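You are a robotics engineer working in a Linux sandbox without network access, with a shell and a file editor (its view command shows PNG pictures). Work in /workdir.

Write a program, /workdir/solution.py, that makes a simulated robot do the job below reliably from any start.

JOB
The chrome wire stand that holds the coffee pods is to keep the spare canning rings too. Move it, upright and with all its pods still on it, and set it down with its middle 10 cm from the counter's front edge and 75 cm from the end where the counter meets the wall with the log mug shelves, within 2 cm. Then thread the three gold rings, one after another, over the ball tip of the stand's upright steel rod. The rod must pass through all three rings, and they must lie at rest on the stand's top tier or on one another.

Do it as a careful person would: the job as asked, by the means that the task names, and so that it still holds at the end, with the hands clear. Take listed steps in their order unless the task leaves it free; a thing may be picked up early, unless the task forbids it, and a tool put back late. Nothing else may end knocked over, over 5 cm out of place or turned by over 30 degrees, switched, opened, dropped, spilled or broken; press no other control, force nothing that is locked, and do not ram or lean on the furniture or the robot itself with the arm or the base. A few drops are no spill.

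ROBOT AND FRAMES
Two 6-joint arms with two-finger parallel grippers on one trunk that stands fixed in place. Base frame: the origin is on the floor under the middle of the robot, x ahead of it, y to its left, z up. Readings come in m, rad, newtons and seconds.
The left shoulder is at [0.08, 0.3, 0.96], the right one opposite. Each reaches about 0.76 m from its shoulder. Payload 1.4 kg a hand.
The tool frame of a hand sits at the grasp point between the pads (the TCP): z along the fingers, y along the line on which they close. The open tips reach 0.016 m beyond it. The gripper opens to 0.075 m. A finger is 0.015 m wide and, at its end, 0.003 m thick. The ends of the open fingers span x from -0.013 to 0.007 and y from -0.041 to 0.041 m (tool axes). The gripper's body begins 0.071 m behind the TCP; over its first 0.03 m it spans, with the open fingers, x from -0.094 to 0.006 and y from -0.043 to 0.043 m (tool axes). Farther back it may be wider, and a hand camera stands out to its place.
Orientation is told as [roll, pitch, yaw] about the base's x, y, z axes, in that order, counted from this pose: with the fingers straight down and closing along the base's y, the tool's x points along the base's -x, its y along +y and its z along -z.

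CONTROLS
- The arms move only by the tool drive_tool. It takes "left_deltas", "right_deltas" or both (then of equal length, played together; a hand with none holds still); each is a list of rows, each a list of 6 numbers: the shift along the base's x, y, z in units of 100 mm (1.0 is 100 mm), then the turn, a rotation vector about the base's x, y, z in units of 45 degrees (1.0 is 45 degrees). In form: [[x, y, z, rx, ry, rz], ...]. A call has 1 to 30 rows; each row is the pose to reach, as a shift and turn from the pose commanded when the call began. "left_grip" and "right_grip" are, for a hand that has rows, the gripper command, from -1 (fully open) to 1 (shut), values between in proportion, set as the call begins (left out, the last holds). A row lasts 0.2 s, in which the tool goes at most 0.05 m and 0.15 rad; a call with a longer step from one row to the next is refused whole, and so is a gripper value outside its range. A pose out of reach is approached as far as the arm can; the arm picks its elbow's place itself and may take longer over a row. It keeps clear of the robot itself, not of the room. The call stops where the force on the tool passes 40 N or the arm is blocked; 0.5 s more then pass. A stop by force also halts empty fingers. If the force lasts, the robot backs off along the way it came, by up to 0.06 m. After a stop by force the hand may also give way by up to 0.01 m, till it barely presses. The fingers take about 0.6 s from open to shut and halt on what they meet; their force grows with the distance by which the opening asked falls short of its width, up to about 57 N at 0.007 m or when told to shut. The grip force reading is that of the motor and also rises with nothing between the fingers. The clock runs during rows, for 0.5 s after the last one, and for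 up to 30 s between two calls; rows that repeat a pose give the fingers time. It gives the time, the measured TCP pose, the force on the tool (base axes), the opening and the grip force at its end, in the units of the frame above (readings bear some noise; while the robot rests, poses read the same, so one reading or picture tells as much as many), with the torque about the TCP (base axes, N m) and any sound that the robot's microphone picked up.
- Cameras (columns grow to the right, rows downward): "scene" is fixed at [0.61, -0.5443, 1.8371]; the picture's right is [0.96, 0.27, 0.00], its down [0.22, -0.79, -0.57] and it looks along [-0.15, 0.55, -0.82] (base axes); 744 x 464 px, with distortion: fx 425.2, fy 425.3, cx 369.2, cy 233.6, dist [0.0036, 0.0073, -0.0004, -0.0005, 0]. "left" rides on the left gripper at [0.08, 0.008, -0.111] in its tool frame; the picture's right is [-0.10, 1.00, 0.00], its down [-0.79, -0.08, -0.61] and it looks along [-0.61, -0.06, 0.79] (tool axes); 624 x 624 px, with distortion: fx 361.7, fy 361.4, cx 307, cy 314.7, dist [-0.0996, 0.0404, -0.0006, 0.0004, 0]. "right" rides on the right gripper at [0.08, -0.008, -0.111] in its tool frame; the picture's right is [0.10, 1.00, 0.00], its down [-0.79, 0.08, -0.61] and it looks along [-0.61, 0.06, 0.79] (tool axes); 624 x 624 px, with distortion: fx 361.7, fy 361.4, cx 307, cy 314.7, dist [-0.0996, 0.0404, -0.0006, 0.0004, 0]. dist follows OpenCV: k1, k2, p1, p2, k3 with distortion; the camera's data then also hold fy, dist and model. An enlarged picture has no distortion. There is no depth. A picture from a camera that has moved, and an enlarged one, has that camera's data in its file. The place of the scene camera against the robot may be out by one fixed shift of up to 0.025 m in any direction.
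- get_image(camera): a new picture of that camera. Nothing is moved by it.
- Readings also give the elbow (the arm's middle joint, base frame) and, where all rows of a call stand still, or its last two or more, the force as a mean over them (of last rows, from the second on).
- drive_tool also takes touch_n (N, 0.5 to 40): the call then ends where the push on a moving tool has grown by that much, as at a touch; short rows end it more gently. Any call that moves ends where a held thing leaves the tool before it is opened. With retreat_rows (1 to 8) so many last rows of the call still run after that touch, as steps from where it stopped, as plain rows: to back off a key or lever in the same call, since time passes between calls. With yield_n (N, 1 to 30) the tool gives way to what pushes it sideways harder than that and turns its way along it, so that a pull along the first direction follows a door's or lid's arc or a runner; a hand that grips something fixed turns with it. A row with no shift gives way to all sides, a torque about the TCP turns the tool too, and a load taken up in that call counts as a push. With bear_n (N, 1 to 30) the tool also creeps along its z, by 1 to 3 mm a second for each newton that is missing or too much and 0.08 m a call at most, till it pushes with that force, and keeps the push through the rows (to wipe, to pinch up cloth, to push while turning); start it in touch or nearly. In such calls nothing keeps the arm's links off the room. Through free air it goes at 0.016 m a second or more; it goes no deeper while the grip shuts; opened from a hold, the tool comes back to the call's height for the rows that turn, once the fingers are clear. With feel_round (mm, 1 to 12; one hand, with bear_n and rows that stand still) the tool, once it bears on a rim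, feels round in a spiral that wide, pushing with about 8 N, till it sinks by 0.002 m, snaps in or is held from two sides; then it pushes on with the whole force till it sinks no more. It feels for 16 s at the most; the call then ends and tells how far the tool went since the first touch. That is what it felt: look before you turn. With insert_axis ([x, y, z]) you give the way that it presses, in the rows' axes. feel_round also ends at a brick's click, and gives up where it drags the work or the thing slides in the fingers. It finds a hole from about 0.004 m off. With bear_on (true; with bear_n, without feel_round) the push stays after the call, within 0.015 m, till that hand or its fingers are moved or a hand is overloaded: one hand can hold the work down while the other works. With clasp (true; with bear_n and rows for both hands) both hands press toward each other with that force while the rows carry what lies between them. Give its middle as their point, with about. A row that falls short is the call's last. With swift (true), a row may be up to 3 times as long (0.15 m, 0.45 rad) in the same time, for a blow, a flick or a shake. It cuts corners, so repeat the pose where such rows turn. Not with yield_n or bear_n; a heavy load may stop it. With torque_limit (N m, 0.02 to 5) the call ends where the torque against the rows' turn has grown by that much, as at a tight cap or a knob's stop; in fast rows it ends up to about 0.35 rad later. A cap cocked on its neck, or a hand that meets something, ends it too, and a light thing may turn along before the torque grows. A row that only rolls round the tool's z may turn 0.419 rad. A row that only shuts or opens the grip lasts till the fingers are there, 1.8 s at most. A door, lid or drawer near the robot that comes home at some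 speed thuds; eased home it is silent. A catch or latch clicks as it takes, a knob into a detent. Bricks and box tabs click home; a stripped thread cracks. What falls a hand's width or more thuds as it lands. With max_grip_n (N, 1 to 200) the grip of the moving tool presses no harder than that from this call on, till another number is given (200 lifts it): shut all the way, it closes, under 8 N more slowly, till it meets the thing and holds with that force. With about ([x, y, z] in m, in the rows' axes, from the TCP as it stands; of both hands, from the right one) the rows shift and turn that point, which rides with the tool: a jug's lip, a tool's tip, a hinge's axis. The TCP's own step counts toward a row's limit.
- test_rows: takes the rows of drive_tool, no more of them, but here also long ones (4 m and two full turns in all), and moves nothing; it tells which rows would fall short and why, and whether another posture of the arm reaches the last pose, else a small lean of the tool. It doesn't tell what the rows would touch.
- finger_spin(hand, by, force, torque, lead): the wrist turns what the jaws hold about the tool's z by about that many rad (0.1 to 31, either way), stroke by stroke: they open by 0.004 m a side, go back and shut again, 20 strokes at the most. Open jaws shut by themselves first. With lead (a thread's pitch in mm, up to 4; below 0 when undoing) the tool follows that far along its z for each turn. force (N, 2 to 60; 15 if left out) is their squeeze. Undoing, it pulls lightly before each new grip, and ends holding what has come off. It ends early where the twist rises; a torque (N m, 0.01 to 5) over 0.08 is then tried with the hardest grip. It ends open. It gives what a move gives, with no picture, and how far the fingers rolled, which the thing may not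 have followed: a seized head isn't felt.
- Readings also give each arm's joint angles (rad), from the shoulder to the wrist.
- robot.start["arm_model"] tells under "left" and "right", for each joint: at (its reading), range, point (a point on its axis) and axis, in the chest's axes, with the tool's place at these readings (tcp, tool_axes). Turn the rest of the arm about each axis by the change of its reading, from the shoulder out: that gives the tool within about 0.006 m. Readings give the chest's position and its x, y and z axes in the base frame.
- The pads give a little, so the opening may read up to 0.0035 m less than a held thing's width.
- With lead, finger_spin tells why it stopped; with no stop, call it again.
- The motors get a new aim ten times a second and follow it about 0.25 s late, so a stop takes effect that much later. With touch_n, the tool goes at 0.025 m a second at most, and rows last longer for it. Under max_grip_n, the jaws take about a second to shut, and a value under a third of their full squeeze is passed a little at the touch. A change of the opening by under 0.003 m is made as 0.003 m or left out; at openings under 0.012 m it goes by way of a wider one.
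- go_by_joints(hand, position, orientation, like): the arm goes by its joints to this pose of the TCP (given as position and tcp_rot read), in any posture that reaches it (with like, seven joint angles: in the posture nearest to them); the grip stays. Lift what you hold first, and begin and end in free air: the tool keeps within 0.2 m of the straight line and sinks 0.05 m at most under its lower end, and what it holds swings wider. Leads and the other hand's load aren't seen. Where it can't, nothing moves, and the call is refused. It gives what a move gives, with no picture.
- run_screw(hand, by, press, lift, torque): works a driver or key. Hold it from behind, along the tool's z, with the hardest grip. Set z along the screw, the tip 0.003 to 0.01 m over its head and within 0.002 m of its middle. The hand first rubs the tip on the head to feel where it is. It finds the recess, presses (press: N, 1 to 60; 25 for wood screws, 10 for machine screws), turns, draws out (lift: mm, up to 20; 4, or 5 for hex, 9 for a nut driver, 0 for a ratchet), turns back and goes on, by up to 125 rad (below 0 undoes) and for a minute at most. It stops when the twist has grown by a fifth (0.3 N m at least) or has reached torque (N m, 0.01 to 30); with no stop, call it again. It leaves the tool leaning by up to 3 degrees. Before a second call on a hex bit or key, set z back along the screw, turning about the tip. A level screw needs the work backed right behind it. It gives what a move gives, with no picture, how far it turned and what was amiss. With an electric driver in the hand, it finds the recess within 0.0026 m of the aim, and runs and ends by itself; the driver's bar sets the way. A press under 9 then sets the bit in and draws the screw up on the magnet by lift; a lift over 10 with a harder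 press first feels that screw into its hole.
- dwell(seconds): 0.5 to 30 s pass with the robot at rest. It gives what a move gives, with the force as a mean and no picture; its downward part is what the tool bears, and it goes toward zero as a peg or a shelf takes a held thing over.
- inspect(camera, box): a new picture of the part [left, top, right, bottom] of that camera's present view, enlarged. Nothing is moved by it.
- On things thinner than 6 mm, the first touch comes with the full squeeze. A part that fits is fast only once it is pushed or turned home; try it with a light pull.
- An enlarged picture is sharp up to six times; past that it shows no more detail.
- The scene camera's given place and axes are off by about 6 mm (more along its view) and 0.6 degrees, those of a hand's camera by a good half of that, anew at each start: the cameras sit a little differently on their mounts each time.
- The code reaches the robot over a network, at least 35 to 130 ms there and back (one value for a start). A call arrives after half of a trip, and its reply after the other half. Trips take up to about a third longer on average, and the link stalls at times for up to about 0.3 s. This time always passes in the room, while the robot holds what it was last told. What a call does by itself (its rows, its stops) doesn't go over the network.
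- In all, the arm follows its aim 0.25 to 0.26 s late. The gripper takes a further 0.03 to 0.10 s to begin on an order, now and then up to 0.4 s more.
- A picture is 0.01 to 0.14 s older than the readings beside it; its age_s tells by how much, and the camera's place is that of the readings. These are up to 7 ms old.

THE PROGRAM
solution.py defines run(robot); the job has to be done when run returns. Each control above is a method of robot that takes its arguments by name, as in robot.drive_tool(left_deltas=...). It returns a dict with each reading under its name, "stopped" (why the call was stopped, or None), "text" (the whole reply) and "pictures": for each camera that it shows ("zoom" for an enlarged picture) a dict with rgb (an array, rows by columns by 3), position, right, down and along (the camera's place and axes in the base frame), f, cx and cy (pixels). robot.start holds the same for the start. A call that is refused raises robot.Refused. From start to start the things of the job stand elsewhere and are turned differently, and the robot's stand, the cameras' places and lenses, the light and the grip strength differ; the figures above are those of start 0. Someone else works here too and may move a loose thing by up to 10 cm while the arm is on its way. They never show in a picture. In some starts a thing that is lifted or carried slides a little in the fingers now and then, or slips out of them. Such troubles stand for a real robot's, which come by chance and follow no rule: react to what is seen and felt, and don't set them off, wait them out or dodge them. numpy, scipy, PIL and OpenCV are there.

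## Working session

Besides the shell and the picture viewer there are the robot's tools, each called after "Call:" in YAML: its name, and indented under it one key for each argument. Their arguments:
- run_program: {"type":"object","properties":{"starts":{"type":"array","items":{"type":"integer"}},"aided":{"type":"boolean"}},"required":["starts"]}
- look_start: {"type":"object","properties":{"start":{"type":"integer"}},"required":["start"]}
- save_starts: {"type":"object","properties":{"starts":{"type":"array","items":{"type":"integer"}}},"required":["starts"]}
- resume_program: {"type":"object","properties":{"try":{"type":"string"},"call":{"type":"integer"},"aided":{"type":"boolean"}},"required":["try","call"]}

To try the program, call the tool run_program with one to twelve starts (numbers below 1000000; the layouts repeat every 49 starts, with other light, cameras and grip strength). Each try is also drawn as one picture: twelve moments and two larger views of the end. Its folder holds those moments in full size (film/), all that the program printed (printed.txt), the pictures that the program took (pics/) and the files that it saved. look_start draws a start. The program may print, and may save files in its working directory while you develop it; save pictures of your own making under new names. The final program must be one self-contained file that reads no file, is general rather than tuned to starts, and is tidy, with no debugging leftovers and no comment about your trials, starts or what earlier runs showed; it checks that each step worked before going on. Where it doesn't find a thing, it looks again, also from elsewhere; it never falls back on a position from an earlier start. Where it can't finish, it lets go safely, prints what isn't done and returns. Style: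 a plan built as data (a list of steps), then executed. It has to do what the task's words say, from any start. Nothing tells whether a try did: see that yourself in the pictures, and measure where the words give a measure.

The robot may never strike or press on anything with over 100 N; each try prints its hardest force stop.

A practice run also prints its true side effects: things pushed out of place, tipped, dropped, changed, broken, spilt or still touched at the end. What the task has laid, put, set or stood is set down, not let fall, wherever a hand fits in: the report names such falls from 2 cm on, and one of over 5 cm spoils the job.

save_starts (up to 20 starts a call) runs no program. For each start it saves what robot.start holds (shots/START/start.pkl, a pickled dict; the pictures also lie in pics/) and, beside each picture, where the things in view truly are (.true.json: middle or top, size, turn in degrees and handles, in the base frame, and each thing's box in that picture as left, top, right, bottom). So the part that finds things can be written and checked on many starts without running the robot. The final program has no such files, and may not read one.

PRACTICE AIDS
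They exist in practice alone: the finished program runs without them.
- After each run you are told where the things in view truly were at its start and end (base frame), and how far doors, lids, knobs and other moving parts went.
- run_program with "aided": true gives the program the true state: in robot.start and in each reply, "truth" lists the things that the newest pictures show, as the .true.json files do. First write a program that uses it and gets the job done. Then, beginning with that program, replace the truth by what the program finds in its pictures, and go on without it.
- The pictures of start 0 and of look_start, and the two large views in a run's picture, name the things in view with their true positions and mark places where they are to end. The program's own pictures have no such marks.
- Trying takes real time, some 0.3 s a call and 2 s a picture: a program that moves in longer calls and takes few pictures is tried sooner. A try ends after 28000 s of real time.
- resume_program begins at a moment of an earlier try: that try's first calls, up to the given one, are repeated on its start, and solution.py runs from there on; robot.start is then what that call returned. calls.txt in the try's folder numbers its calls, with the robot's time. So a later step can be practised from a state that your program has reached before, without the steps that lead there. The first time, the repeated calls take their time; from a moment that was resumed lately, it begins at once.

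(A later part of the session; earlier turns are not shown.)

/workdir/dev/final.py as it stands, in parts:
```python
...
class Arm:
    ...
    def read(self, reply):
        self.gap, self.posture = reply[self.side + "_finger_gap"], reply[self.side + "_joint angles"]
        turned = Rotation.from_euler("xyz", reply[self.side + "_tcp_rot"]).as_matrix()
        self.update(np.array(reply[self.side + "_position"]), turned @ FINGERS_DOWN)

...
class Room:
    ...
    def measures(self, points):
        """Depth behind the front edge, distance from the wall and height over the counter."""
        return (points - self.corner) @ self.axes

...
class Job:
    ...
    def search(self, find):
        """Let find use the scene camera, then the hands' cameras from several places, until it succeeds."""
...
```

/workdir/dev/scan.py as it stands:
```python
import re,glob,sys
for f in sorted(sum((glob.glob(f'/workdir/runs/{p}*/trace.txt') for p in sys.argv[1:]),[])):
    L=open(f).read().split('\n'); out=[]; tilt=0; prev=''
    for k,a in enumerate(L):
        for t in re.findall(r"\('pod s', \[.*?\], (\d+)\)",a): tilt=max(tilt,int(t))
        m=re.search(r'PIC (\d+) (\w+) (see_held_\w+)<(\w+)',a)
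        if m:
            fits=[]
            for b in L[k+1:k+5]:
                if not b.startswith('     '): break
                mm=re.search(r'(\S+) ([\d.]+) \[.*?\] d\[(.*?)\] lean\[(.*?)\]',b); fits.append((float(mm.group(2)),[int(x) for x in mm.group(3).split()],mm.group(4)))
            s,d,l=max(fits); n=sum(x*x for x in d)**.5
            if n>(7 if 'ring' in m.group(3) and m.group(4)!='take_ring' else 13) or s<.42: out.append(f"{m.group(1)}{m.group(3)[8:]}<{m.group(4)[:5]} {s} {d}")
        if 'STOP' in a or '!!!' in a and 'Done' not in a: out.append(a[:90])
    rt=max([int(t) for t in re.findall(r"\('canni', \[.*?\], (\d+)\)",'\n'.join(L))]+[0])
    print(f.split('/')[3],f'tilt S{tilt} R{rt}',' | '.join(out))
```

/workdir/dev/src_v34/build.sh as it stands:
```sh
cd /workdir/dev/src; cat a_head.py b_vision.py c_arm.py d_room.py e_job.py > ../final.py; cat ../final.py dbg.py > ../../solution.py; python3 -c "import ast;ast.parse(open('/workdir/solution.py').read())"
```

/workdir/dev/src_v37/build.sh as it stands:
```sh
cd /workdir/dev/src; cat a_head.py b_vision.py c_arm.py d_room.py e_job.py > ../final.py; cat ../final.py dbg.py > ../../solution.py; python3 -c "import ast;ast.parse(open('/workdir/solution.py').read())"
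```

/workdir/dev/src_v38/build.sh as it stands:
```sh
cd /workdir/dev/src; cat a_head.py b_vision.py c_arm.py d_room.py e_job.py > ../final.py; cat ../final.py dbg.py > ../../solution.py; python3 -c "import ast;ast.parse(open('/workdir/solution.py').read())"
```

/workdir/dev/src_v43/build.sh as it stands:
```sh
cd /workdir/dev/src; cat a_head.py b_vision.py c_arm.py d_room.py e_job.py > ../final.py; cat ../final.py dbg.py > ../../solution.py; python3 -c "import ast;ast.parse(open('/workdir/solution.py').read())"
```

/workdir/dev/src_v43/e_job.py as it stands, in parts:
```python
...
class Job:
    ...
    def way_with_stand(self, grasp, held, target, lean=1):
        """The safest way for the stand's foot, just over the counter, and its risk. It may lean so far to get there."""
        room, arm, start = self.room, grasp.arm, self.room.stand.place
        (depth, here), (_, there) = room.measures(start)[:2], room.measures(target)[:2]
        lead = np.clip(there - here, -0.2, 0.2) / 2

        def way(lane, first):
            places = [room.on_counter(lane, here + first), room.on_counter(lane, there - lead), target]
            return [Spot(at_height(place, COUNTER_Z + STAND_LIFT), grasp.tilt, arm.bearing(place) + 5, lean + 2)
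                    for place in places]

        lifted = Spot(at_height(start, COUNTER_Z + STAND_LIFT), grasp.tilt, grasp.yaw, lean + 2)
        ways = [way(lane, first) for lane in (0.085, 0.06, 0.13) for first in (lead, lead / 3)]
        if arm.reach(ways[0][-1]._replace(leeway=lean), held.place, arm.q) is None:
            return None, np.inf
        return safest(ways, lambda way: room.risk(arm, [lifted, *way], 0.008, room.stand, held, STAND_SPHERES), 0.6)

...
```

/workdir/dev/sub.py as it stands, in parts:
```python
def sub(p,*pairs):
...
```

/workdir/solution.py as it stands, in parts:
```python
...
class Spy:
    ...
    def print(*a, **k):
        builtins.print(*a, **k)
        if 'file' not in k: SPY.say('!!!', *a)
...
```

Call:
run_program:
  starts: [38,42,45,47,19,26,18,31,3,11]
  aided: true

```text
start 38: the program ran to its end; ended at 255 s after 221 calls; force stops 0; side effects: none; picture: runs/044_start38/film.png
truly, at the start (base frame, m): pod stand middle [0.644, 0.437, 1.035], turned -173.0 degrees; canning ring middle [0.576, 0.18, 0.917], turned -167.0 degrees; canning ring middle [0.585, -0.032, 0.917], turned 63.0 degrees; canning ring middle [0.597, -0.368, 0.917], turned 76.0 degrees; coffee pod middle [0.617, 0.401, 0.94], turned -173.0 degrees; coffee pod middle [0.608, 0.464, 0.94], turned -173.0 degrees; coffee cabinet right drawer middle [0.667, -0.274, 0.742], slid to 0.0 (shut 0.0, open 0.384); coffee pod middle [0.68, 0.41, 0.94], turned -173.0 degrees; coffee cabinet left drawer middle [0.667, 0.242, 0.742], slid to 0.0 (shut 0.0, open 0.384); coffee pod middle [0.671, 0.473, 0.94], turned -173.0 degrees; creamer canister middle [0.715, 0.03, 1.035], turned -25.0 degrees
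truly, at the end (base frame, m): pod stand middle [0.548, -0.198, 1.035], turned 115.0 degrees; canning ring middle [0.554, -0.199, 1.116], turned 148.0 degrees; canning ring middle [0.55, -0.199, 1.086], turned 49.0 degrees; canning ring middle [0.553, -0.198, 1.101], turned 96.0 degrees; coffee pod middle [0.506, -0.183, 0.94], turned 115.0 degrees; coffee pod middle [0.534, -0.24, 0.94], turned 114.0 degrees; coffee pod middle [0.563, -0.155, 0.94], turned 115.0 degrees; back door lever middle [0.298, 0.631, 0.98], turned to -0.0 degrees (shut 0.0, open 45.0); coffee pod middle [0.588, -0.211, 0.94], turned 115.0 degrees; red door curtain middle [0.005, 0.472, 1.195], turned to 0.0 degrees (shut 0.0, open 80.0); back door middle [-0.015, 0.631, 0.861], turned to 0.0 degrees (shut 0.0, open 100.0); coffee cabinet right drawer middle [0.667, -0.274, 0.742], slid to 0.0 (shut 0.0, open 0.384)
truly, parts that move: coffee cabinet right drawer slides from 0 (shut) to 384 (open) mm: 0 at the start, 0 to 0 on the way, 0 at the end; coffee cabinet left drawer slides from 0 (shut) to 384 (open) mm: 0 at the start, 0 to 0 on the way, 0 at the end; red door curtain turns from 0 (shut) to 80 (open) degrees: 0 at the start, 0 to 0 on the way, 0 at the end; back door turns from 0 (shut) to 100 (open) degrees: 0 at the start, 0 to 0 on the way, 0 at the end; back door lever turns from 0 (shut) to 45 (open) degrees: -0 at the start, -0 to -0 on the way, -0 at the end; coffee maker lid turns from 0 (shut) to 75 (open) degrees: 54.9 at the start, 54.9 to 54.9 on the way, 54.9 at the end; pendant light switch turns from -25 (shut) to 25 (open) degrees: 25 at the start, 25 to 25 on the way, 25 at the end; ceiling light switch turns from -25 (shut) to 25 (open) degrees: -25 at the start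, -25 to -25 on the way, -25 at the end
Done: the stand is at its new place with the three rings on its rod.

start 42: the program ran to its end; ended at 316 s after 293 calls; force stops 0; side effects: none; picture: runs/044_start42/film.png
truly, at the start (base frame, m): pod stand middle [0.636, 0.385, 1.035], turned -179.0 degrees; canning ring middle [0.598, 0.115, 0.917], turned 76.0 degrees; canning ring middle [0.494, 0.013, 0.917], turned -15.0 degrees; canning ring middle [0.542, -0.342, 0.917], turned 47.0 degrees; coffee pod middle [0.605, 0.352, 0.94], turned -179.0 degrees; coffee pod middle [0.603, 0.416, 0.94], turned -179.0 degrees; coffee pod middle [0.669, 0.354, 0.94], turned -179.0 degrees; coffee pod middle [0.667, 0.418, 0.94], turned -179.0 degrees; coffee cabinet right drawer middle [0.667, -0.274, 0.742], slid to 0.0 (shut 0.0, open 0.384); coffee cabinet left drawer middle [0.667, 0.242, 0.742], slid to 0.0 (shut 0.0, open 0.384); back door lever middle [0.298, 0.631, 0.98], turned to -0.0 degrees (shut 0.0, open 45.0); creamer canister middle [0.715, 0.03, 1.035], turned -25.0 degrees
truly, at the end (base frame, m): pod stand middle [0.548, -0.197, 1.035], turned 120.0 degrees; canning ring middle [0.563, -0.199, 1.116], turned 72.0 degrees; canning ring middle [0.553, -0.198, 1.086], turned -50.0 degrees; canning ring middle [0.557, -0.199, 1.101], turned 77.0 degrees; coffee pod middle [0.505, -0.186, 0.94], turned 120.0 degrees; coffee pod middle [0.537, -0.24, 0.94], turned 120.0 degrees; coffee pod middle [0.559, -0.154, 0.94], turned 120.0 degrees; back door lever middle [0.298, 0.631, 0.98], turned to -0.0 degrees (shut 0.0, open 45.0); coffee pod middle [0.592, -0.206, 0.94], turned 120.0 degrees; red door curtain middle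 [0.005, 0.472, 1.195], turned to 0.0 degrees (shut 0.0, open 80.0); back door middle [-0.015, 0.631, 0.861], turned to 0.0 degrees (shut 0.0, open 100.0); coffee cabinet right drawer middle [0.667, -0.274, 0.742], slid to 0.0 (shut 0.0, open 0.384)
truly, parts that move: coffee cabinet right drawer slides from 0 (shut) to 384 (open) mm: 0 at the start, 0 to 0 on the way, 0 at the end; coffee cabinet left drawer slides from 0 (shut) to 384 (open) mm: 0 at the start, 0 to 0 on the way, 0 at the end; back door lever turns from 0 (shut) to 45 (open) degrees: -0 at the start, -0 to -0 on the way, -0 at the end; red door curtain turns from 0 (shut) to 80 (open) degrees: 0 at the start, 0 to 0 on the way, 0 at the end; back door turns from 0 (shut) to 100 (open) degrees: 0 at the start, 0 to 0 on the way, 0 at the end; coffee maker lid turns from 0 (shut) to 75 (open) degrees: 54.9 at the start, 54.9 to 54.9 on the way, 54.9 at the end; pendant light switch turns from -25 (shut) to 25 (open) degrees: 25 at the start, 25 to 25 on the way, 25 at the end; ceiling light switch turns from -25 (shut) to 25 (open) degrees: -25 at the start, -25 to -25 on the way, -25 at the end
thread ring 1: the right hand does not see the thing where it was
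Done: the stand is at its new place with the three rings on its rod.

start 45: the program ran to its end; ended at 259 s after 224 calls; force stops 0; side effects: none; picture: runs/044_start45/film.png
truly, at the start (base frame, m): pod stand middle [0.613, 0.407, 1.035], turned 88.0 degrees; canning ring middle [0.565, 0.243, 0.917], turned 38.0 degrees; canning ring middle [0.563, 0.07, 0.917], turned -179.0 degrees; canning ring middle [0.55, -0.352, 0.917], turned -25.0 degrees; coffee pod middle [0.581, 0.376, 0.94], turned 88.0 degrees; coffee pod middle [0.582, 0.439, 0.94], turned 88.0 degrees; coffee pod middle [0.644, 0.375, 0.94], turned 88.0 degrees; coffee pod middle [0.645, 0.438, 0.94], turned 88.0 degrees; coffee cabinet left drawer middle [0.667, 0.292, 0.742], slid to 0.0 (shut 0.0, open 0.384); coffee cabinet right drawer middle [0.667, -0.224, 0.742], slid to 0.0 (shut 0.0, open 0.384); creamer canister middle [0.715, 0.08, 1.035], turned -25.0 degrees
truly, at the end (base frame, m): pod stand middle [0.549, -0.15, 1.035], turned 30.0 degrees; canning ring middle [0.548, -0.15, 1.116], turned 0.0 degrees; canning ring middle [0.55, -0.148, 1.101], turned 157.0 degrees; canning ring middle [0.548, -0.149, 1.086], turned -1.0 degrees; coffee pod middle [0.506, -0.139, 0.94], turned 30.0 degrees; coffee pod middle [0.538, -0.194, 0.94], turned 30.0 degrees; coffee pod middle [0.56, -0.107, 0.94], turned 30.0 degrees; coffee pod middle [0.593, -0.161, 0.94], turned 30.0 degrees; red door curtain middle [0.005, 0.522, 1.195], turned to 0.0 degrees (shut 0.0, open 80.0); coffee cabinet left drawer middle [0.667, 0.292, 0.742], slid to 0.0 (shut 0.0, open 0.384)
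truly, parts that move: coffee cabinet left drawer slides from 0 (shut) to 384 (open) mm: 0 at the start, 0 to 0 on the way, 0 at the end; coffee cabinet right drawer slides from 0 (shut) to 384 (open) mm: 0 at the start, 0 to 0 on the way, 0 at the end; red door curtain turns from 0 (shut) to 80 (open) degrees: 0 at the start, 0 to 0 on the way, 0 at the end; back door lever turns from 0 (shut) to 45 (open) degrees: -0 at the start, -0 to -0 on the way, -0 at the end; coffee maker lid turns from 0 (shut) to 75 (open) degrees: 54.9 at the start, 54.9 to 54.9 on the way, 54.9 at the end; pendant light switch turns from -25 (shut) to 25 (open) degrees: 25 at the start, 25 to 25 on the way, 25 at the end; ceiling light switch turns from -25 (shut) to 25 (open) degrees: -25 at the start, -25 to -25 on the way, -25 at the end; pod coffee maker small cup button slides from 0 (shut) to 3 (open) mm: -0 at the start, -0 to -0 on the way, -0 at the end
Done: the stand is at its new place with the three rings on its rod.

start 47: the program ran to its end; ended at 264 s after 225 calls; force stops 0; side effects: none; picture: runs/044_start47/film.png
truly, at the start (base frame, m): pod stand middle [0.661, 0.411, 1.035], turned -180.0 degrees; canning ring middle [0.506, 0.214, 0.917], turned 81.0 degrees; canning ring middle [0.526, 0.005, 0.917], turned -165.0 degrees; canning ring middle [0.537, -0.325, 0.917], turned 49.0 degrees; coffee pod middle [0.63, 0.379, 0.94], turned -180.0 degrees; coffee pod middle [0.629, 0.442, 0.94], turned -180.0 degrees; coffee cabinet left drawer middle [0.667, 0.292, 0.742], slid to 0.0 (shut 0.0, open 0.384); coffee cabinet right drawer middle [0.667, -0.224, 0.742], slid to 0.0 (shut 0.0, open 0.384); coffee pod middle [0.692,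 0.443, 0.94], turned -180.0 degrees; creamer canister middle [0.715, 0.08, 1.035], turned -25.0 degrees
truly, at the end (base frame, m): pod stand middle [0.548, -0.146, 1.035], turned 121.0 degrees; canning ring middle [0.557, -0.147, 1.116], turned 56.0 degrees; canning ring middle [0.554, -0.148, 1.086], turned -178.0 degrees; canning ring middle [0.556, -0.147, 1.101], turned 66.0 degrees; coffee pod middle [0.504, -0.137, 0.94], turned 121.0 degrees; coffee pod middle [0.538, -0.19, 0.94], turned 121.0 degrees; coffee pod middle [0.558, -0.103, 0.94], turned 121.0 degrees; coffee pod middle [0.592, -0.156, 0.94], turned 121.0 degrees; back door lever middle [0.298, 0.681, 0.98], turned to -0.0 degrees (shut 0.0, open 45.0); red door curtain middle [0.005, 0.522, 1.195], turned to 0.0 degrees (shut 0.0, open 80.0); coffee cabinet left drawer middle [0.667, 0.292, 0.742], slid to 0.0 (shut 0.0, open 0.384)
truly, parts that move: coffee cabinet left drawer slides from 0 (shut) to 384 (open) mm: 0 at the start, 0 to 0 on the way, 0 at the end; coffee cabinet right drawer slides from 0 (shut) to 384 (open) mm: 0 at the start, 0 to 0 on the way, 0 at the end; red door curtain turns from 0 (shut) to 80 (open) degrees: 0 at the start, 0 to 0 on the way, 0 at the end; back door lever turns from 0 (shut) to 45 (open) degrees: -0 at the start, -0 to -0 on the way, -0 at the end; coffee maker lid turns from 0 (shut) to 75 (open) degrees: 54.9 at the start, 54.9 to 54.9 on the way, 54.9 at the end; pod coffee maker small cup button slides from 0 (shut) to 3 (open) mm: -0 at the start, -0 to -0 on the way, -0 at the end; pendant light switch turns from -25 (shut) to 25 (open) degrees: 25 at the start, 25 to 25 on the way, 25 at the end; ceiling light switch turns from -25 (shut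) to 25 (open) degrees: -25 at the start, -25 to -25 on the way, -25 at the end
Done: the stand is at its new place with the three rings on its rod.

start 19: the program ran to its end; ended at 262 s after 215 calls; force stops 0; side effects: none; picture: runs/044_start19/film.png
truly, at the start (base frame, m): pod stand middle [0.631, 0.427, 1.035], turned -92.0 degrees; canning ring middle [0.511, 0.227, 0.917], turned 31.0 degrees; canning ring middle [0.573, 0.11, 0.917], turned 5.0 degrees; canning ring middle [0.538, -0.275, 0.917], turned -88.0 degrees; back door lever middle [0.298, 0.731, 0.98], turned to -0.0 degrees (shut 0.0, open 45.0); coffee cabinet right drawer middle [0.667, -0.174, 0.742], slid to 0.0 (shut 0.0, open 0.384); coffee pod middle [0.6, 0.459, 0.94], turned -92.0 degrees; coffee pod middle [0.599, 0.396, 0.94], turned -92.0 degrees; back door middle [-0.015, 0.731, 0.861], turned to 0.0 degrees (shut 0.0, open 100.0); red door curtain middle [0.005, 0.572, 1.195], turned to 0.0 degrees (shut 0.0, open 80.0); coffee pod middle [0.663, 0.458, 0.94], turned -92.0 degrees; coffee pod middle [0.662, 0.395, 0.94], turned -92.0 degrees
truly, at the end (base frame, m): pod stand middle [0.544, -0.095, 1.035], turned -148.0 degrees; coffee counter top [0.772, -0.752, 0.91], turned -90.0 degrees; canning ring middle [0.554, -0.094, 1.116], turned -2.0 degrees; canning ring middle [0.556, -0.091, 1.101], turned -11.0 degrees; canning ring middle [0.549, -0.094, 1.086], turned -70.0 degrees; coffee pod middle [0.535, -0.138, 0.94], turned -148.0 degrees; coffee pod middle [0.5, -0.085, 0.94], turned -148.0 degrees; coffee pod middle [0.588, -0.104, 0.94], turned -148.0 degrees; coffee pod middle [0.554, -0.051, 0.94], turned -148.0 degrees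; back door lever middle [0.298, 0.731, 0.98], turned to -0.0 degrees (shut 0.0, open 45.0)
truly, parts that move: back door lever turns from 0 (shut) to 45 (open) degrees: -0 at the start, -0 to -0 on the way, -0 at the end; coffee cabinet right drawer slides from 0 (shut) to 384 (open) mm: 0 at the start, 0 to 0 on the way, 0 at the end; back door turns from 0 (shut) to 100 (open) degrees: 0 at the start, 0 to 0 on the way, 0 at the end; red door curtain turns from 0 (shut) to 80 (open) degrees: 0 at the start, 0 to 0 on the way, 0 at the end; coffee cabinet left drawer slides from 0 (shut) to 384 (open) mm: 0 at the start, 0 to 0 on the way, 0 at the end; coffee maker lid turns from 0 (shut) to 75 (open) degrees: 54.9 at the start, 54.9 to 54.9 on the way, 54.9 at the end; pod coffee maker small cup button slides from 0 (shut) to 3 (open) mm: -0 at the start, -0 to -0 on the way, -0 at the end; pod coffee maker large cup button slides from 0 (shut) to 3 (open) mm: -0 at the start, -0 to -0 on the way, -0 at the end
Done: the stand is at its new place with the three rings on its rod.

start 26: the program ran to its end; ended at 271 s after 213 calls; force stops 0; side effects: none; picture: runs/044_start26/film.png
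truly, at the start (base frame, m): pod stand middle [0.605, 0.45, 1.035], turned -4.0 degrees; canning ring middle [0.587, 0.209, 0.917], turned -168.0 degrees; canning ring middle [0.493, 0.094, 0.917], turned -62.0 degrees; canning ring middle [0.563, -0.289, 0.917], turned -95.0 degrees; back door lever middle [0.298, 0.731, 0.98], turned to -0.0 degrees (shut 0.0, open 45.0); coffee pod middle [0.575, 0.483, 0.94], turned -4.0 degrees; coffee pod middle [0.572, 0.42, 0.94], turned -4.0 degrees; coffee cabinet right drawer middle [0.667, -0.174, 0.742], slid to 0.0 (shut 0.0, open 0.384); back door middle [-0.015, 0.731, 0.861], turned to 0.0 degrees (shut 0.0, open 100.0); coffee pod middle [0.638, 0.48, 0.94], turned -4.0 degrees; coffee pod middle [0.635, 0.417, 0.94], turned -4.0 degrees; red door curtain middle [0.005, 0.572, 1.195], turned to 0.0 degrees (shut 0.0, open 80.0)
truly, at the end (base frame, m): pod stand middle [0.547, -0.095, 1.035], turned -61.0 degrees; canning ring middle [0.55, -0.089, 1.116], turned 139.0 degrees; canning ring middle [0.551, -0.092, 1.086], turned -98.0 degrees; canning ring middle [0.548, -0.09, 1.101], turned -48.0 degrees; coffee pod middle [0.537, -0.139, 0.94], turned -60.0 degrees; coffee pod middle [0.505, -0.083, 0.94], turned -62.0 degrees; coffee pod middle [0.591, -0.107, 0.94], turned -61.0 degrees; coffee pod middle [0.559, -0.052, 0.94], turned -61.0 degrees; back door lever middle [0.298, 0.731, 0.98], turned to -0.0 degrees (shut 0.0, open 45.0)
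truly, parts that move: back door lever turns from 0 (shut) to 45 (open) degrees: -0 at the start, -0 to -0 on the way, -0 at the end; coffee cabinet right drawer slides from 0 (shut) to 384 (open) mm: 0 at the start, 0 to 0 on the way, 0 at the end; back door turns from 0 (shut) to 100 (open) degrees: 0 at the start, 0 to 0 on the way, 0 at the end; red door curtain turns from 0 (shut) to 80 (open) degrees: 0 at the start, 0 to 0 on the way, 0 at the end; coffee cabinet left drawer slides from 0 (shut) to 384 (open) mm: 0 at the start, 0 to 0 on the way, 0 at the end; coffee maker lid turns from 0 (shut) to 75 (open) degrees: 54.9 at the start, 54.9 to 54.9 on the way, 54.9 at the end; pendant light switch turns from -25 (shut) to 25 (open) degrees: 25 at the start, 25 to 25 on the way, 25 at the end; ceiling light switch turns from -25 (shut) to 25 (open) degrees: -25 at the start, -25 to -25 on the way, -25 at the end
Done: the stand is at its new place with the three rings on its rod.

start 18: the program ran to its end; ended at 273 s after 223 calls; force stops 0; side effects: none; picture: runs/044_start18/film.png
truly, at the start (base frame, m): pod stand middle [0.581, 0.379, 1.035], turned -91.0 degrees; canning ring middle [0.511, 0.118, 0.917], turned -33.0 degrees; canning ring middle [0.534, -0.004, 0.917], turned -54.0 degrees; canning ring middle [0.544, -0.327, 0.917], turned -74.0 degrees; coffee pod middle [0.549, 0.347, 0.94], turned -91.0 degrees; coffee pod middle [0.549, 0.411, 0.94], turned -91.0 degrees; coffee cabinet right drawer middle [0.667, -0.224, 0.742], slid to 0.0 (shut 0.0, open 0.384); coffee pod middle [0.613, 0.347, 0.94], turned -91.0 degrees; coffee pod middle [0.613, 0.411, 0.94], turned -91.0 degrees; coffee cabinet left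 drawer middle [0.667, 0.292, 0.742], slid to 0.0 (shut 0.0, open 0.384); back door lever middle [0.298, 0.681, 0.98], turned to -0.0 degrees (shut 0.0, open 45.0)
truly, at the end (base frame, m): pod stand middle [0.545, -0.152, 1.035], turned -152.0 degrees; canning ring middle [0.545, -0.154, 1.116], turned -50.0 degrees; canning ring middle [0.546, -0.153, 1.086], turned -77.0 degrees; canning ring middle [0.547, -0.153, 1.101], turned -51.0 degrees; coffee pod middle [0.502, -0.14, 0.94], turned -152.0 degrees; coffee pod middle [0.533, -0.195, 0.94], turned -152.0 degrees; coffee pod middle [0.558, -0.109, 0.94], turned -152.0 degrees; coffee pod middle [0.588, -0.165, 0.94], turned -152.0 degrees; back door lever middle [0.298, 0.681, 0.98], turned to -0.0 degrees (shut 0.0, open 45.0); red door curtain middle [0.005, 0.522, 1.195], turned to 0.0 degrees (shut 0.0, open 80.0)
truly, parts that move: coffee cabinet right drawer slides from 0 (shut) to 384 (open) mm: 0 at the start, 0 to 0 on the way, 0 at the end; coffee cabinet left drawer slides from 0 (shut) to 384 (open) mm: 0 at the start, 0 to 0 on the way, 0 at the end; back door lever turns from 0 (shut) to 45 (open) degrees: -0 at the start, -0 to -0 on the way, -0 at the end; red door curtain turns from 0 (shut) to 80 (open) degrees: 0 at the start, 0 to 0 on the way, 0 at the end; coffee maker lid turns from 0 (shut) to 75 (open) degrees: 54.9 at the start, 54.9 to 54.9 on the way, 54.9 at the end; pendant light switch turns from -25 (shut) to 25 (open) degrees: 25 at the start, 25 to 25 on the way, 25 at the end; ceiling light switch turns from -25 (shut) to 25 (open) degrees: -25 at the start, -25 to -25 on the way, -25 at the end; pod coffee maker small cup button slides from 0 (shut) to 3 (open) mm: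 -0 at the start, -0 to -0 on the way, -0 at the end
thread ring 3: the right hand does not see the thing where it was
Done: the stand is at its new place with the three rings on its rod.

start 31: the program ran to its end; ended at 237 s after 218 calls; force stops 0; side effects: none; picture: runs/044_start31/film.png
truly, at the start (base frame, m): pod stand middle [0.65, 0.38, 1.035], turned 0.0 degrees; canning ring middle [0.545, 0.076, 0.917], turned -80.0 degrees; canning ring middle [0.581, -0.048, 0.917], turned 97.0 degrees; canning ring middle [0.496, -0.334, 0.917], turned -115.0 degrees; coffee pod middle [0.619, 0.348, 0.94], turned 0.0 degrees; coffee pod middle [0.618, 0.411, 0.94], turned 0.0 degrees; coffee pod middle [0.682, 0.349, 0.94], turned 0.0 degrees; coffee pod middle [0.681, 0.412, 0.94], turned 0.0 degrees; coffee cabinet left drawer middle [0.667, 0.242, 0.742], slid to 0.0 (shut 0.0, open 0.384); coffee cabinet right drawer middle [0.667, -0.274, 0.742], slid to 0.0 (shut 0.0, open 0.384); creamer canister middle [0.715, 0.03, 1.035], turned -25.0 degrees
truly, at the end (base frame, m): pod stand middle [0.549, -0.2, 1.035], turned -62.0 degrees; canning ring middle [0.55, -0.202, 1.116], turned -105.0 degrees; canning ring middle [0.549, -0.2, 1.101], turned 82.0 degrees; canning ring middle [0.549, -0.199, 1.086], turned -105.0 degrees; coffee pod middle [0.507, -0.186, 0.94], turned -63.0 degrees; coffee pod middle [0.539, -0.242, 0.94], turned -61.0 degrees; coffee pod middle [0.565, -0.155, 0.94], turned -61.0 degrees; coffee pod middle [0.596, -0.214, 0.94], turned -63.0 degrees; red door curtain middle [0.005, 0.472, 1.195], turned to 0.0 degrees (shut 0.0, open 80.0); back door middle [-0.015, 0.631, 0.861], turned to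 0.0 degrees (shut 0.0, open 100.0)
truly, parts that move: coffee cabinet left drawer slides from 0 (shut) to 384 (open) mm: 0 at the start, 0 to 0 on the way, 0 at the end; coffee cabinet right drawer slides from 0 (shut) to 384 (open) mm: 0 at the start, 0 to 0 on the way, 0 at the end; red door curtain turns from 0 (shut) to 80 (open) degrees: 0 at the start, 0 to 0 on the way, 0 at the end; back door turns from 0 (shut) to 100 (open) degrees: 0 at the start, 0 to 0 on the way, 0 at the end; back door lever turns from 0 (shut) to 45 (open) degrees: -0 at the start, -0 to -0 on the way, -0 at the end; coffee maker lid turns from 0 (shut) to 75 (open) degrees: 54.9 at the start, 54.9 to 54.9 on the way, 54.9 at the end; pendant light switch turns from -25 (shut) to 25 (open) degrees: 25 at the start, 25 to 25 on the way, 25 at the end; ceiling light switch turns from -25 (shut) to 25 (open) degrees: -25 at the start, -25 to -25 on the way, -25 at the end
Done: the stand is at its new place with the three rings on its rod.

start 3: the program ran to its end; ended at 302 s after 235 calls; force stops 0; side effects: none; picture: runs/044_start3/film.png
truly, at the start (base frame, m): pod stand middle [0.69, 0.477, 1.035], turned 83.0 degrees; canning ring middle [0.614, 0.258, 0.917], turned 111.0 degrees; canning ring middle [0.646, 0.029, 0.917], turned 154.0 degrees; canning ring middle [0.693, -0.302, 0.917], turned 165.0 degrees; coffee pod middle [0.655, 0.449, 0.94], turned 83.0 degrees; coffee pod middle [0.662, 0.512, 0.94], turned 83.0 degrees; coffee cabinet left drawer middle [0.717, 0.292, 0.742], slid to 0.0 (shut 0.0, open 0.384); coffee pod middle [0.718, 0.442, 0.94], turned 83.0 degrees; coffee cabinet right drawer middle [0.717, -0.224, 0.742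], slid to 0.0 (shut 0.0, open 0.384); coffee pod middle [0.725, 0.505, 0.94], turned 83.0 degrees; back door lever middle [0.348, 0.681, 0.98], turned to -0.0 degrees (shut 0.0, open 45.0)
truly, at the end (base frame, m): pod stand middle [0.599, -0.152, 1.035], turned 11.0 degrees; canning ring middle [0.616, -0.15, 1.116], turned 61.0 degrees; canning ring middle [0.607, -0.152, 1.086], turned 141.0 degrees; canning ring middle [0.609, -0.152, 1.101], turned 173.0 degrees; coffee pod middle [0.571, -0.193, 0.94], turned 10.0 degrees; coffee pod middle [0.563, -0.129, 0.94], turned 12.0 degrees; back door lever middle [0.348, 0.681, 0.98], turned to -0.0 degrees (shut 0.0, open 45.0); coffee pod middle [0.64, -0.18, 0.94], turned 11.0 degrees; red door curtain middle [0.055, 0.522, 1.195], turned to 0.0 degrees (shut 0.0, open 80.0); coffee pod middle [0.624, -0.116, 0.94], turned 9.0 degrees; back door middle [0.035, 0.681, 0.861], turned to 0.0 degrees (shut 0.0, open 100.0)
truly, parts that move: coffee cabinet left drawer slides from 0 (shut) to 384 (open) mm: 0 at the start, 0 to 0 on the way, 0 at the end; coffee cabinet right drawer slides from 0 (shut) to 384 (open) mm: 0 at the start, 0 to 0 on the way, 0 at the end; back door lever turns from 0 (shut) to 45 (open) degrees: -0 at the start, -0 to -0 on the way, -0 at the end; red door curtain turns from 0 (shut) to 80 (open) degrees: 0 at the start, 0 to 0 on the way, 0 at the end; back door turns from 0 (shut) to 100 (open) degrees: 0 at the start, 0 to 0 on the way, 0 at the end; coffee maker lid turns from 0 (shut) to 75 (open) degrees: 54.9 at the start, 54.9 to 54.9 on the way, 54.9 at the end; ceiling light switch turns from -25 (shut) to 25 (open) degrees: -25 at the start, -25 to -25 on the way, -25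 at the end; pod coffee maker small cup button slides from 0 (shut) to 3 (open) mm: -0 at the start, -0 to -0 on the way, -0 at the end
Done: the stand is at its new place with the three rings on its rod.

start 11: the program ran to its end; ended at 241 s after 206 calls; force stops 0; side effects: none; picture: runs/044_start11/film.png
truly, at the start (base frame, m): pod stand middle [0.64, 0.357, 1.035], turned -4.0 degrees; canning ring middle [0.49, 0.115, 0.917], turned 4.0 degrees; canning ring middle [0.524, -0.026, 0.917], turned 38.0 degrees; canning ring middle [0.528, -0.416, 0.917], turned -90.0 degrees; coffee pod middle [0.606, 0.327, 0.94], turned -4.0 degrees; coffee pod middle [0.61, 0.391, 0.94], turned -4.0 degrees; coffee pod middle [0.67, 0.323, 0.94], turned -4.0 degrees; coffee pod middle [0.674, 0.387, 0.94], turned -4.0 degrees; coffee cabinet right drawer middle [0.667, -0.274, 0.742], slid to 0.0 (shut 0.0, open 0.384); coffee cabinet left drawer middle [0.667, 0.242, 0.742], slid to 0.0 (shut 0.0, open 0.384); back door lever middle [0.298, 0.631, 0.98], turned to -0.0 degrees (shut 0.0, open 45.0); creamer canister middle [0.715, 0.03, 1.035], turned -25.0 degrees
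truly, at the end (base frame, m): pod stand middle [0.543, -0.199, 1.035], turned -63.0 degrees; canning ring middle [0.541, -0.199, 1.116], turned -22.0 degrees; canning ring middle [0.543, -0.198, 1.086], turned 23.0 degrees; canning ring middle [0.542, -0.198, 1.101], turned -63.0 degrees; coffee pod middle [0.5, -0.186, 0.94], turned -63.0 degrees; coffee pod middle [0.53, -0.242, 0.94], turned -63.0 degrees; coffee pod middle [0.556, -0.156, 0.94], turned -63.0 degrees; back door lever middle [0.298, 0.631, 0.98], turned to -0.0 degrees (shut 0.0, open 45.0); coffee pod middle [0.586, -0.212, 0.94], turned -63.0 degrees; red door curtain middle [0.005, 0.472, 1.195], turned to 0.0 degrees (shut 0.0, open 80.0); back door middle [-0.015, 0.631, 0.861], turned to 0.0 degrees (shut 0.0, open 100.0); coffee cabinet right drawer middle [0.667, -0.274, 0.742], slid to 0.0 (shut 0.0, open 0.384)
truly, parts that move: coffee cabinet right drawer slides from 0 (shut) to 384 (open) mm: 0 at the start, 0 to 0 on the way, 0 at the end; coffee cabinet left drawer slides from 0 (shut) to 384 (open) mm: 0 at the start, 0 to 0 on the way, 0 at the end; back door lever turns from 0 (shut) to 45 (open) degrees: -0 at the start, -0 to -0 on the way, -0 at the end; red door curtain turns from 0 (shut) to 80 (open) degrees: 0 at the start, 0 to 0 on the way, 0 at the end; back door turns from 0 (shut) to 100 (open) degrees: 0 at the start, 0 to 0 on the way, 0 at the end; coffee maker lid turns from 0 (shut) to 75 (open) degrees: 54.9 at the start, 54.9 to 54.9 on the way, 54.9 at the end; pendant light switch turns from -25 (shut) to 25 (open) degrees: 25 at the start, 25 to 25 on the way, 25 at the end; ceiling light switch turns from -25 (shut) to 25 (open) degrees: -25 at the start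, -25 to -25 on the way, -25 at the end
Done: the stand is at its new place with the three rings on its rod.
```

```bash
cd /workdir; python3 dev/scan.py 044; sh dev/build.sh; cp dev/final.py solution.py; cp dev/final.py dev/final_v44.py; rm -rf dev/src_v44; cp -r dev/src dev/src_v44
python3 - <<'E'
import ast,re,collections
s=open('/workdir/solution.py').read(); t=ast.parse(s)
words=collections.Counter(re.findall(r'[A-Za-z_]\w*',s))
names=set()
for n in ast.walk(t):
    if isinstance(n,(ast.FunctionDef,ast.ClassDef)): names.add(n.name)
    if isinstance(n,ast.Name) and isinstance(n.ctx,ast.Store): names.add(n.id)
    if isinstance(n,ast.Attribute) and isinstance(n.ctx,ast.Store): names.add(n.attr)
    if isinstance(n,ast.alias): names.add(n.asname or n.name)
print('used once:',[n for n in names if words[n]<2])
for f in ast.walk(t):
    if isinstance(f,ast.FunctionDef):
        st={n.id for n in ast.walk(f) if isinstance(n,ast.Name) and isinstance(n.ctx,ast.Store)}|{a.arg for a in f.args.args}
        ld={n.id for n in ast.walk(f) if isinstance(n,ast.Name) and isinstance(n.ctx,ast.Load)}
        u=st-ld-{'_','self'}
        if u: print(f.name,'unused',u)
print('long',[i for i,l in enumerate(s.split('\n'),1) if len(l)>120], 'lines',s.count('\n'))
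print([l for l in s.split('\n') if re.search(r'open\(|pickle|truth|trial|debug|SPY|print\(',l)])
E
sed -n '/^# -* grasps/,/^# -* job/p' solution.py; sed -n '/def handy_places/,/def take_ring/p;/def plan_shift/,/# Threading/p' solution.py
```

```text
044_start11 tilt S1 R15 
044_start18 tilt S1 R19 !!! thread ring 3: the right hand does not see the thing where it was
044_start19 tilt S1 R16 22_stand<carry 0.58 [15, -3, -2] | 63_ring<threa 0.58 [1, -6, -4]
044_start26 tilt S2 R18 
044_start3 tilt S2 R20 
044_start31 tilt S2 R13 
044_start38 tilt S1 R12 22_stand<carry 0.61 [-11, 11, 1]
044_start42 tilt S2 R13 !!! thread ring 1: the right hand does not see the thing where it was
044_start45 tilt S1 R15 
044_start47 tilt S1 R16 
used once: ['run']
way_with_stand unused {'depth'}
long [] lines 1580
['            print("Not done:", "; ".join(step.what for step in PLAN if not step.check(job)))', '            print(f"{step.what}: {trouble}")', '    print("Done: the stand is at its new place with the three rings on its rod.")']
# ---------------------------------------------------------------------------- grasps

GRIP_HEIGHTS = (0.197, 0.204, BALL_HEIGHT, BALL_HEIGHT)   # on the stand, by the number of rings on its rod
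STAND_LIFT, STAND_WEIGHT = 0.030, 4.8
RING_GAP, RING_TILT, RING_LIFT = 0.04, 45, 0.032
EASY_REACH, FLAT_TILTS = 0.63, (53, 61, 69)   # a ring beyond easy reach takes a flatter hand
OVER_BALL = BALL_HEIGHT + BALL_RADIUS + 0.034
ON_ROD = 0.034   # a ring whose middle is nearer to the rod than this lies round it
STAND_MATCH, TIP_MATCH, RING_MATCH, HELD_MATCH = 0.34, 0.4, 0.48, 0.38

StandGrasp = namedtuple("StandGrasp", "arm tilt yaw height", defaults=[GRIP_HEIGHTS[0]])
RingGrasp = namedtuple("RingGrasp", "arm side yaw tilt")   # side: +1 pinches the ring's left wall, -1 its right one
Attempt = namedtuple("Attempt", "grasp place")


def at_rod(stand, grasp, back):
    """The level hand, this far short of its grip on the rod. From afar it looks down on the stand."""
    grip = stand.place + grasp.height * stand.axes[:, 2] - back * heading(grasp.yaw)
    return Spot(grip, 45, grasp.yaw) if back > 0.15 else Spot(grip, grasp.tilt, grasp.yaw, 2)


def at_wall_of(ring, grasp, above):
    """The hand this far above the pinch on a ring's wall, where the fingertips all but touch the counter."""
    ahead = 0.0002 * (grasp.tilt - RING_TILT) - 0.008
    shift = grasp.side * 0.0335 * heading(grasp.yaw + 90) + ahead * heading(grasp.yaw) + (0.0065 + above) * UP
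    return Spot(ring.place + shift, grasp.tilt, grasp.yaw, 8 + 100 * above)


def hover_at(ring, grasp, above):
    """Where the hand looks at a ring from. A flat hand's camera would miss it, so that stays back and steep."""
    flatter = grasp.tilt - RING_TILT
    spot = at_wall_of(ring, grasp, above + 0.001 * flatter)
    return moved(spot, -0.004 * flatter * heading(grasp.yaw))._replace(tilt=RING_TILT)


def way_to_ring(ring, grasp):
    hover = hover_at(ring, grasp, 0.04)
    gate = Spot(hover.point + 0.05 * UP - 0.12 * heading(grasp.yaw), RING_TILT - 10, grasp.yaw)
    return [grasp.arm.ready, gate, hover]


def way_down(ring, grasp, more_leeway=0):
    spots = at_wall_of(ring, grasp, 0.025), at_wall_of(ring, grasp, 0)
    return [spot._replace(leeway=spot.leeway + more_leeway) for spot in spots]


def in_hand_at(spot, thing):
    """How a thing would lie in a hand that takes it at a spot."""
    axes = hand_axes(spot.tilt, spot.yaw)
    return thing._replace(place=(thing.place - spot.point) @ axes, axes=axes.T @ thing.axes)


def upright(place):
    return Sighting(place, LEVEL, 1.0)


def lean_of(thing, against=upright(ZERO)):
    return float(np.degrees(np.arccos(min(thing.axes[:, 2] @ against.axes[:, 2], 1.0))))


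def is_clear_ring(view, seen):
    return seen.score > RING_MATCH and ring_evidence(view, seen.place[None])[0] > 0.57


def is_pinched(held):
    """Whether a ring, given in the tool frame, has its wall between the fingertips."""
    x, y, z = held.place @ held.axes
    return np.hypot(np.hypot(x, y) - RING_RADIUS + RING_WALL / 2, z) < 0.017


def rested(thing, eye, z, middle):
    """A thing seen from afar, slid along the line of sight to the height z if it seems to stand flat there."""
    if lean_of(thing) > 4 or abs(thing.place[2] - z) > 0.012:
        return thing
    sight = thing.place + middle * UP - eye
    return thing._replace(place=thing.place + sight * (z - thing.place[2]) / sight[2], axes=LEVEL)


# ---------------------------------------------------------------------------- job
    def handy_places(self, ring):
        """Free places beside the goal: first those on the ring's side, and within easy reach of the threading arm."""
        room, places = self.room, []
        for side in (1, -1) if room.measures(ring.place)[1] > FROM_WALL + 0.12 else (-1, 1):
            row = [room.on_counter(depth, FROM_WALL + side * aside) + RING_HEIGHT / 2 * UP
                   for aside in (0.19, 0.23, 0.16, 0.13) for depth in (0.08, 0.12, 0.06)]
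            places += sorted(row, key=lambda place: max(apart(place, self.threading_arm.base), EASY_REACH))
        return [place for place in places
                if self.is_free(place, RING_RADIUS + 0.02, ring) and apart(place, ring.place) > 0.03]

    def take_ring(self, ring, grasp):
    def plan_shift(self, ring):
        """A grasp for a ring, and a place to lay it where it can be threaded from."""
        room = self.room
        others, room.rings = room.rings, [other for other in room.rings if other is not ring]
        places = self.handy_places(ring)
        best, _ = safest(places, lambda place: self.plan_threading(upright(place))[1], 0.6)
        room.rings = others
        for tilt in (RING_TILT, *FLAT_TILTS):
            picks = {grasp: risk for arm in self.arms for grasp in self.ring_grasps(arm, ring, tilt)
                     if (risk := self.pick_risk(ring, grasp)) < np.inf}
            for place in places if best is None else [best, *places]:
                grasp, _ = safest(picks, lambda grasp: picks[grasp] + self.way_with_ring(ring, grasp, place)[1], 0.55)
                if grasp:
                    return grasp, place
        raise Trouble("neither hand has a clear way to a ring")

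    def shift_ring(self, ring):
        grasp, place = self.plan_shift(ring)
        arm = grasp.arm
        way, _ = self.way_with_ring(ring, grasp, place)
        held = self.take_ring(ring, grasp)
        arm.go(*way[:-1], rider=held.place, stride=0.02)
        self.lay_ring(arm, self.see_held_ring(arm), way[-1])
        self.room.rings.append(upright(place))
        self.attempts.clear()
        self.withdraw(arm)

    # Threading.
```

```bash
cd /workdir/dev; python3 - <<'E'
from sub import sub
sub('e_job.py',('''        (depth, here), (_, there) = room.measures(start)[:2], room.measures(target)[:2]
''','''        here, there = room.measures(start)[1], room.measures(target)[1]
'''))
E
sh build.sh; cd ..; cp dev/final.py solution.py; cp dev/final.py dev/final_v44.py; rm -rf dev/src_v44; cp -r dev/src dev/src_v44; python3 -c "import solution; print(len(solution.PLAN))"; grep -c "Spy" solution.py; md5sum solution.py
```

```text
13
0
9ac9430852f8a8dbc893823f2075605c  solution.py
```

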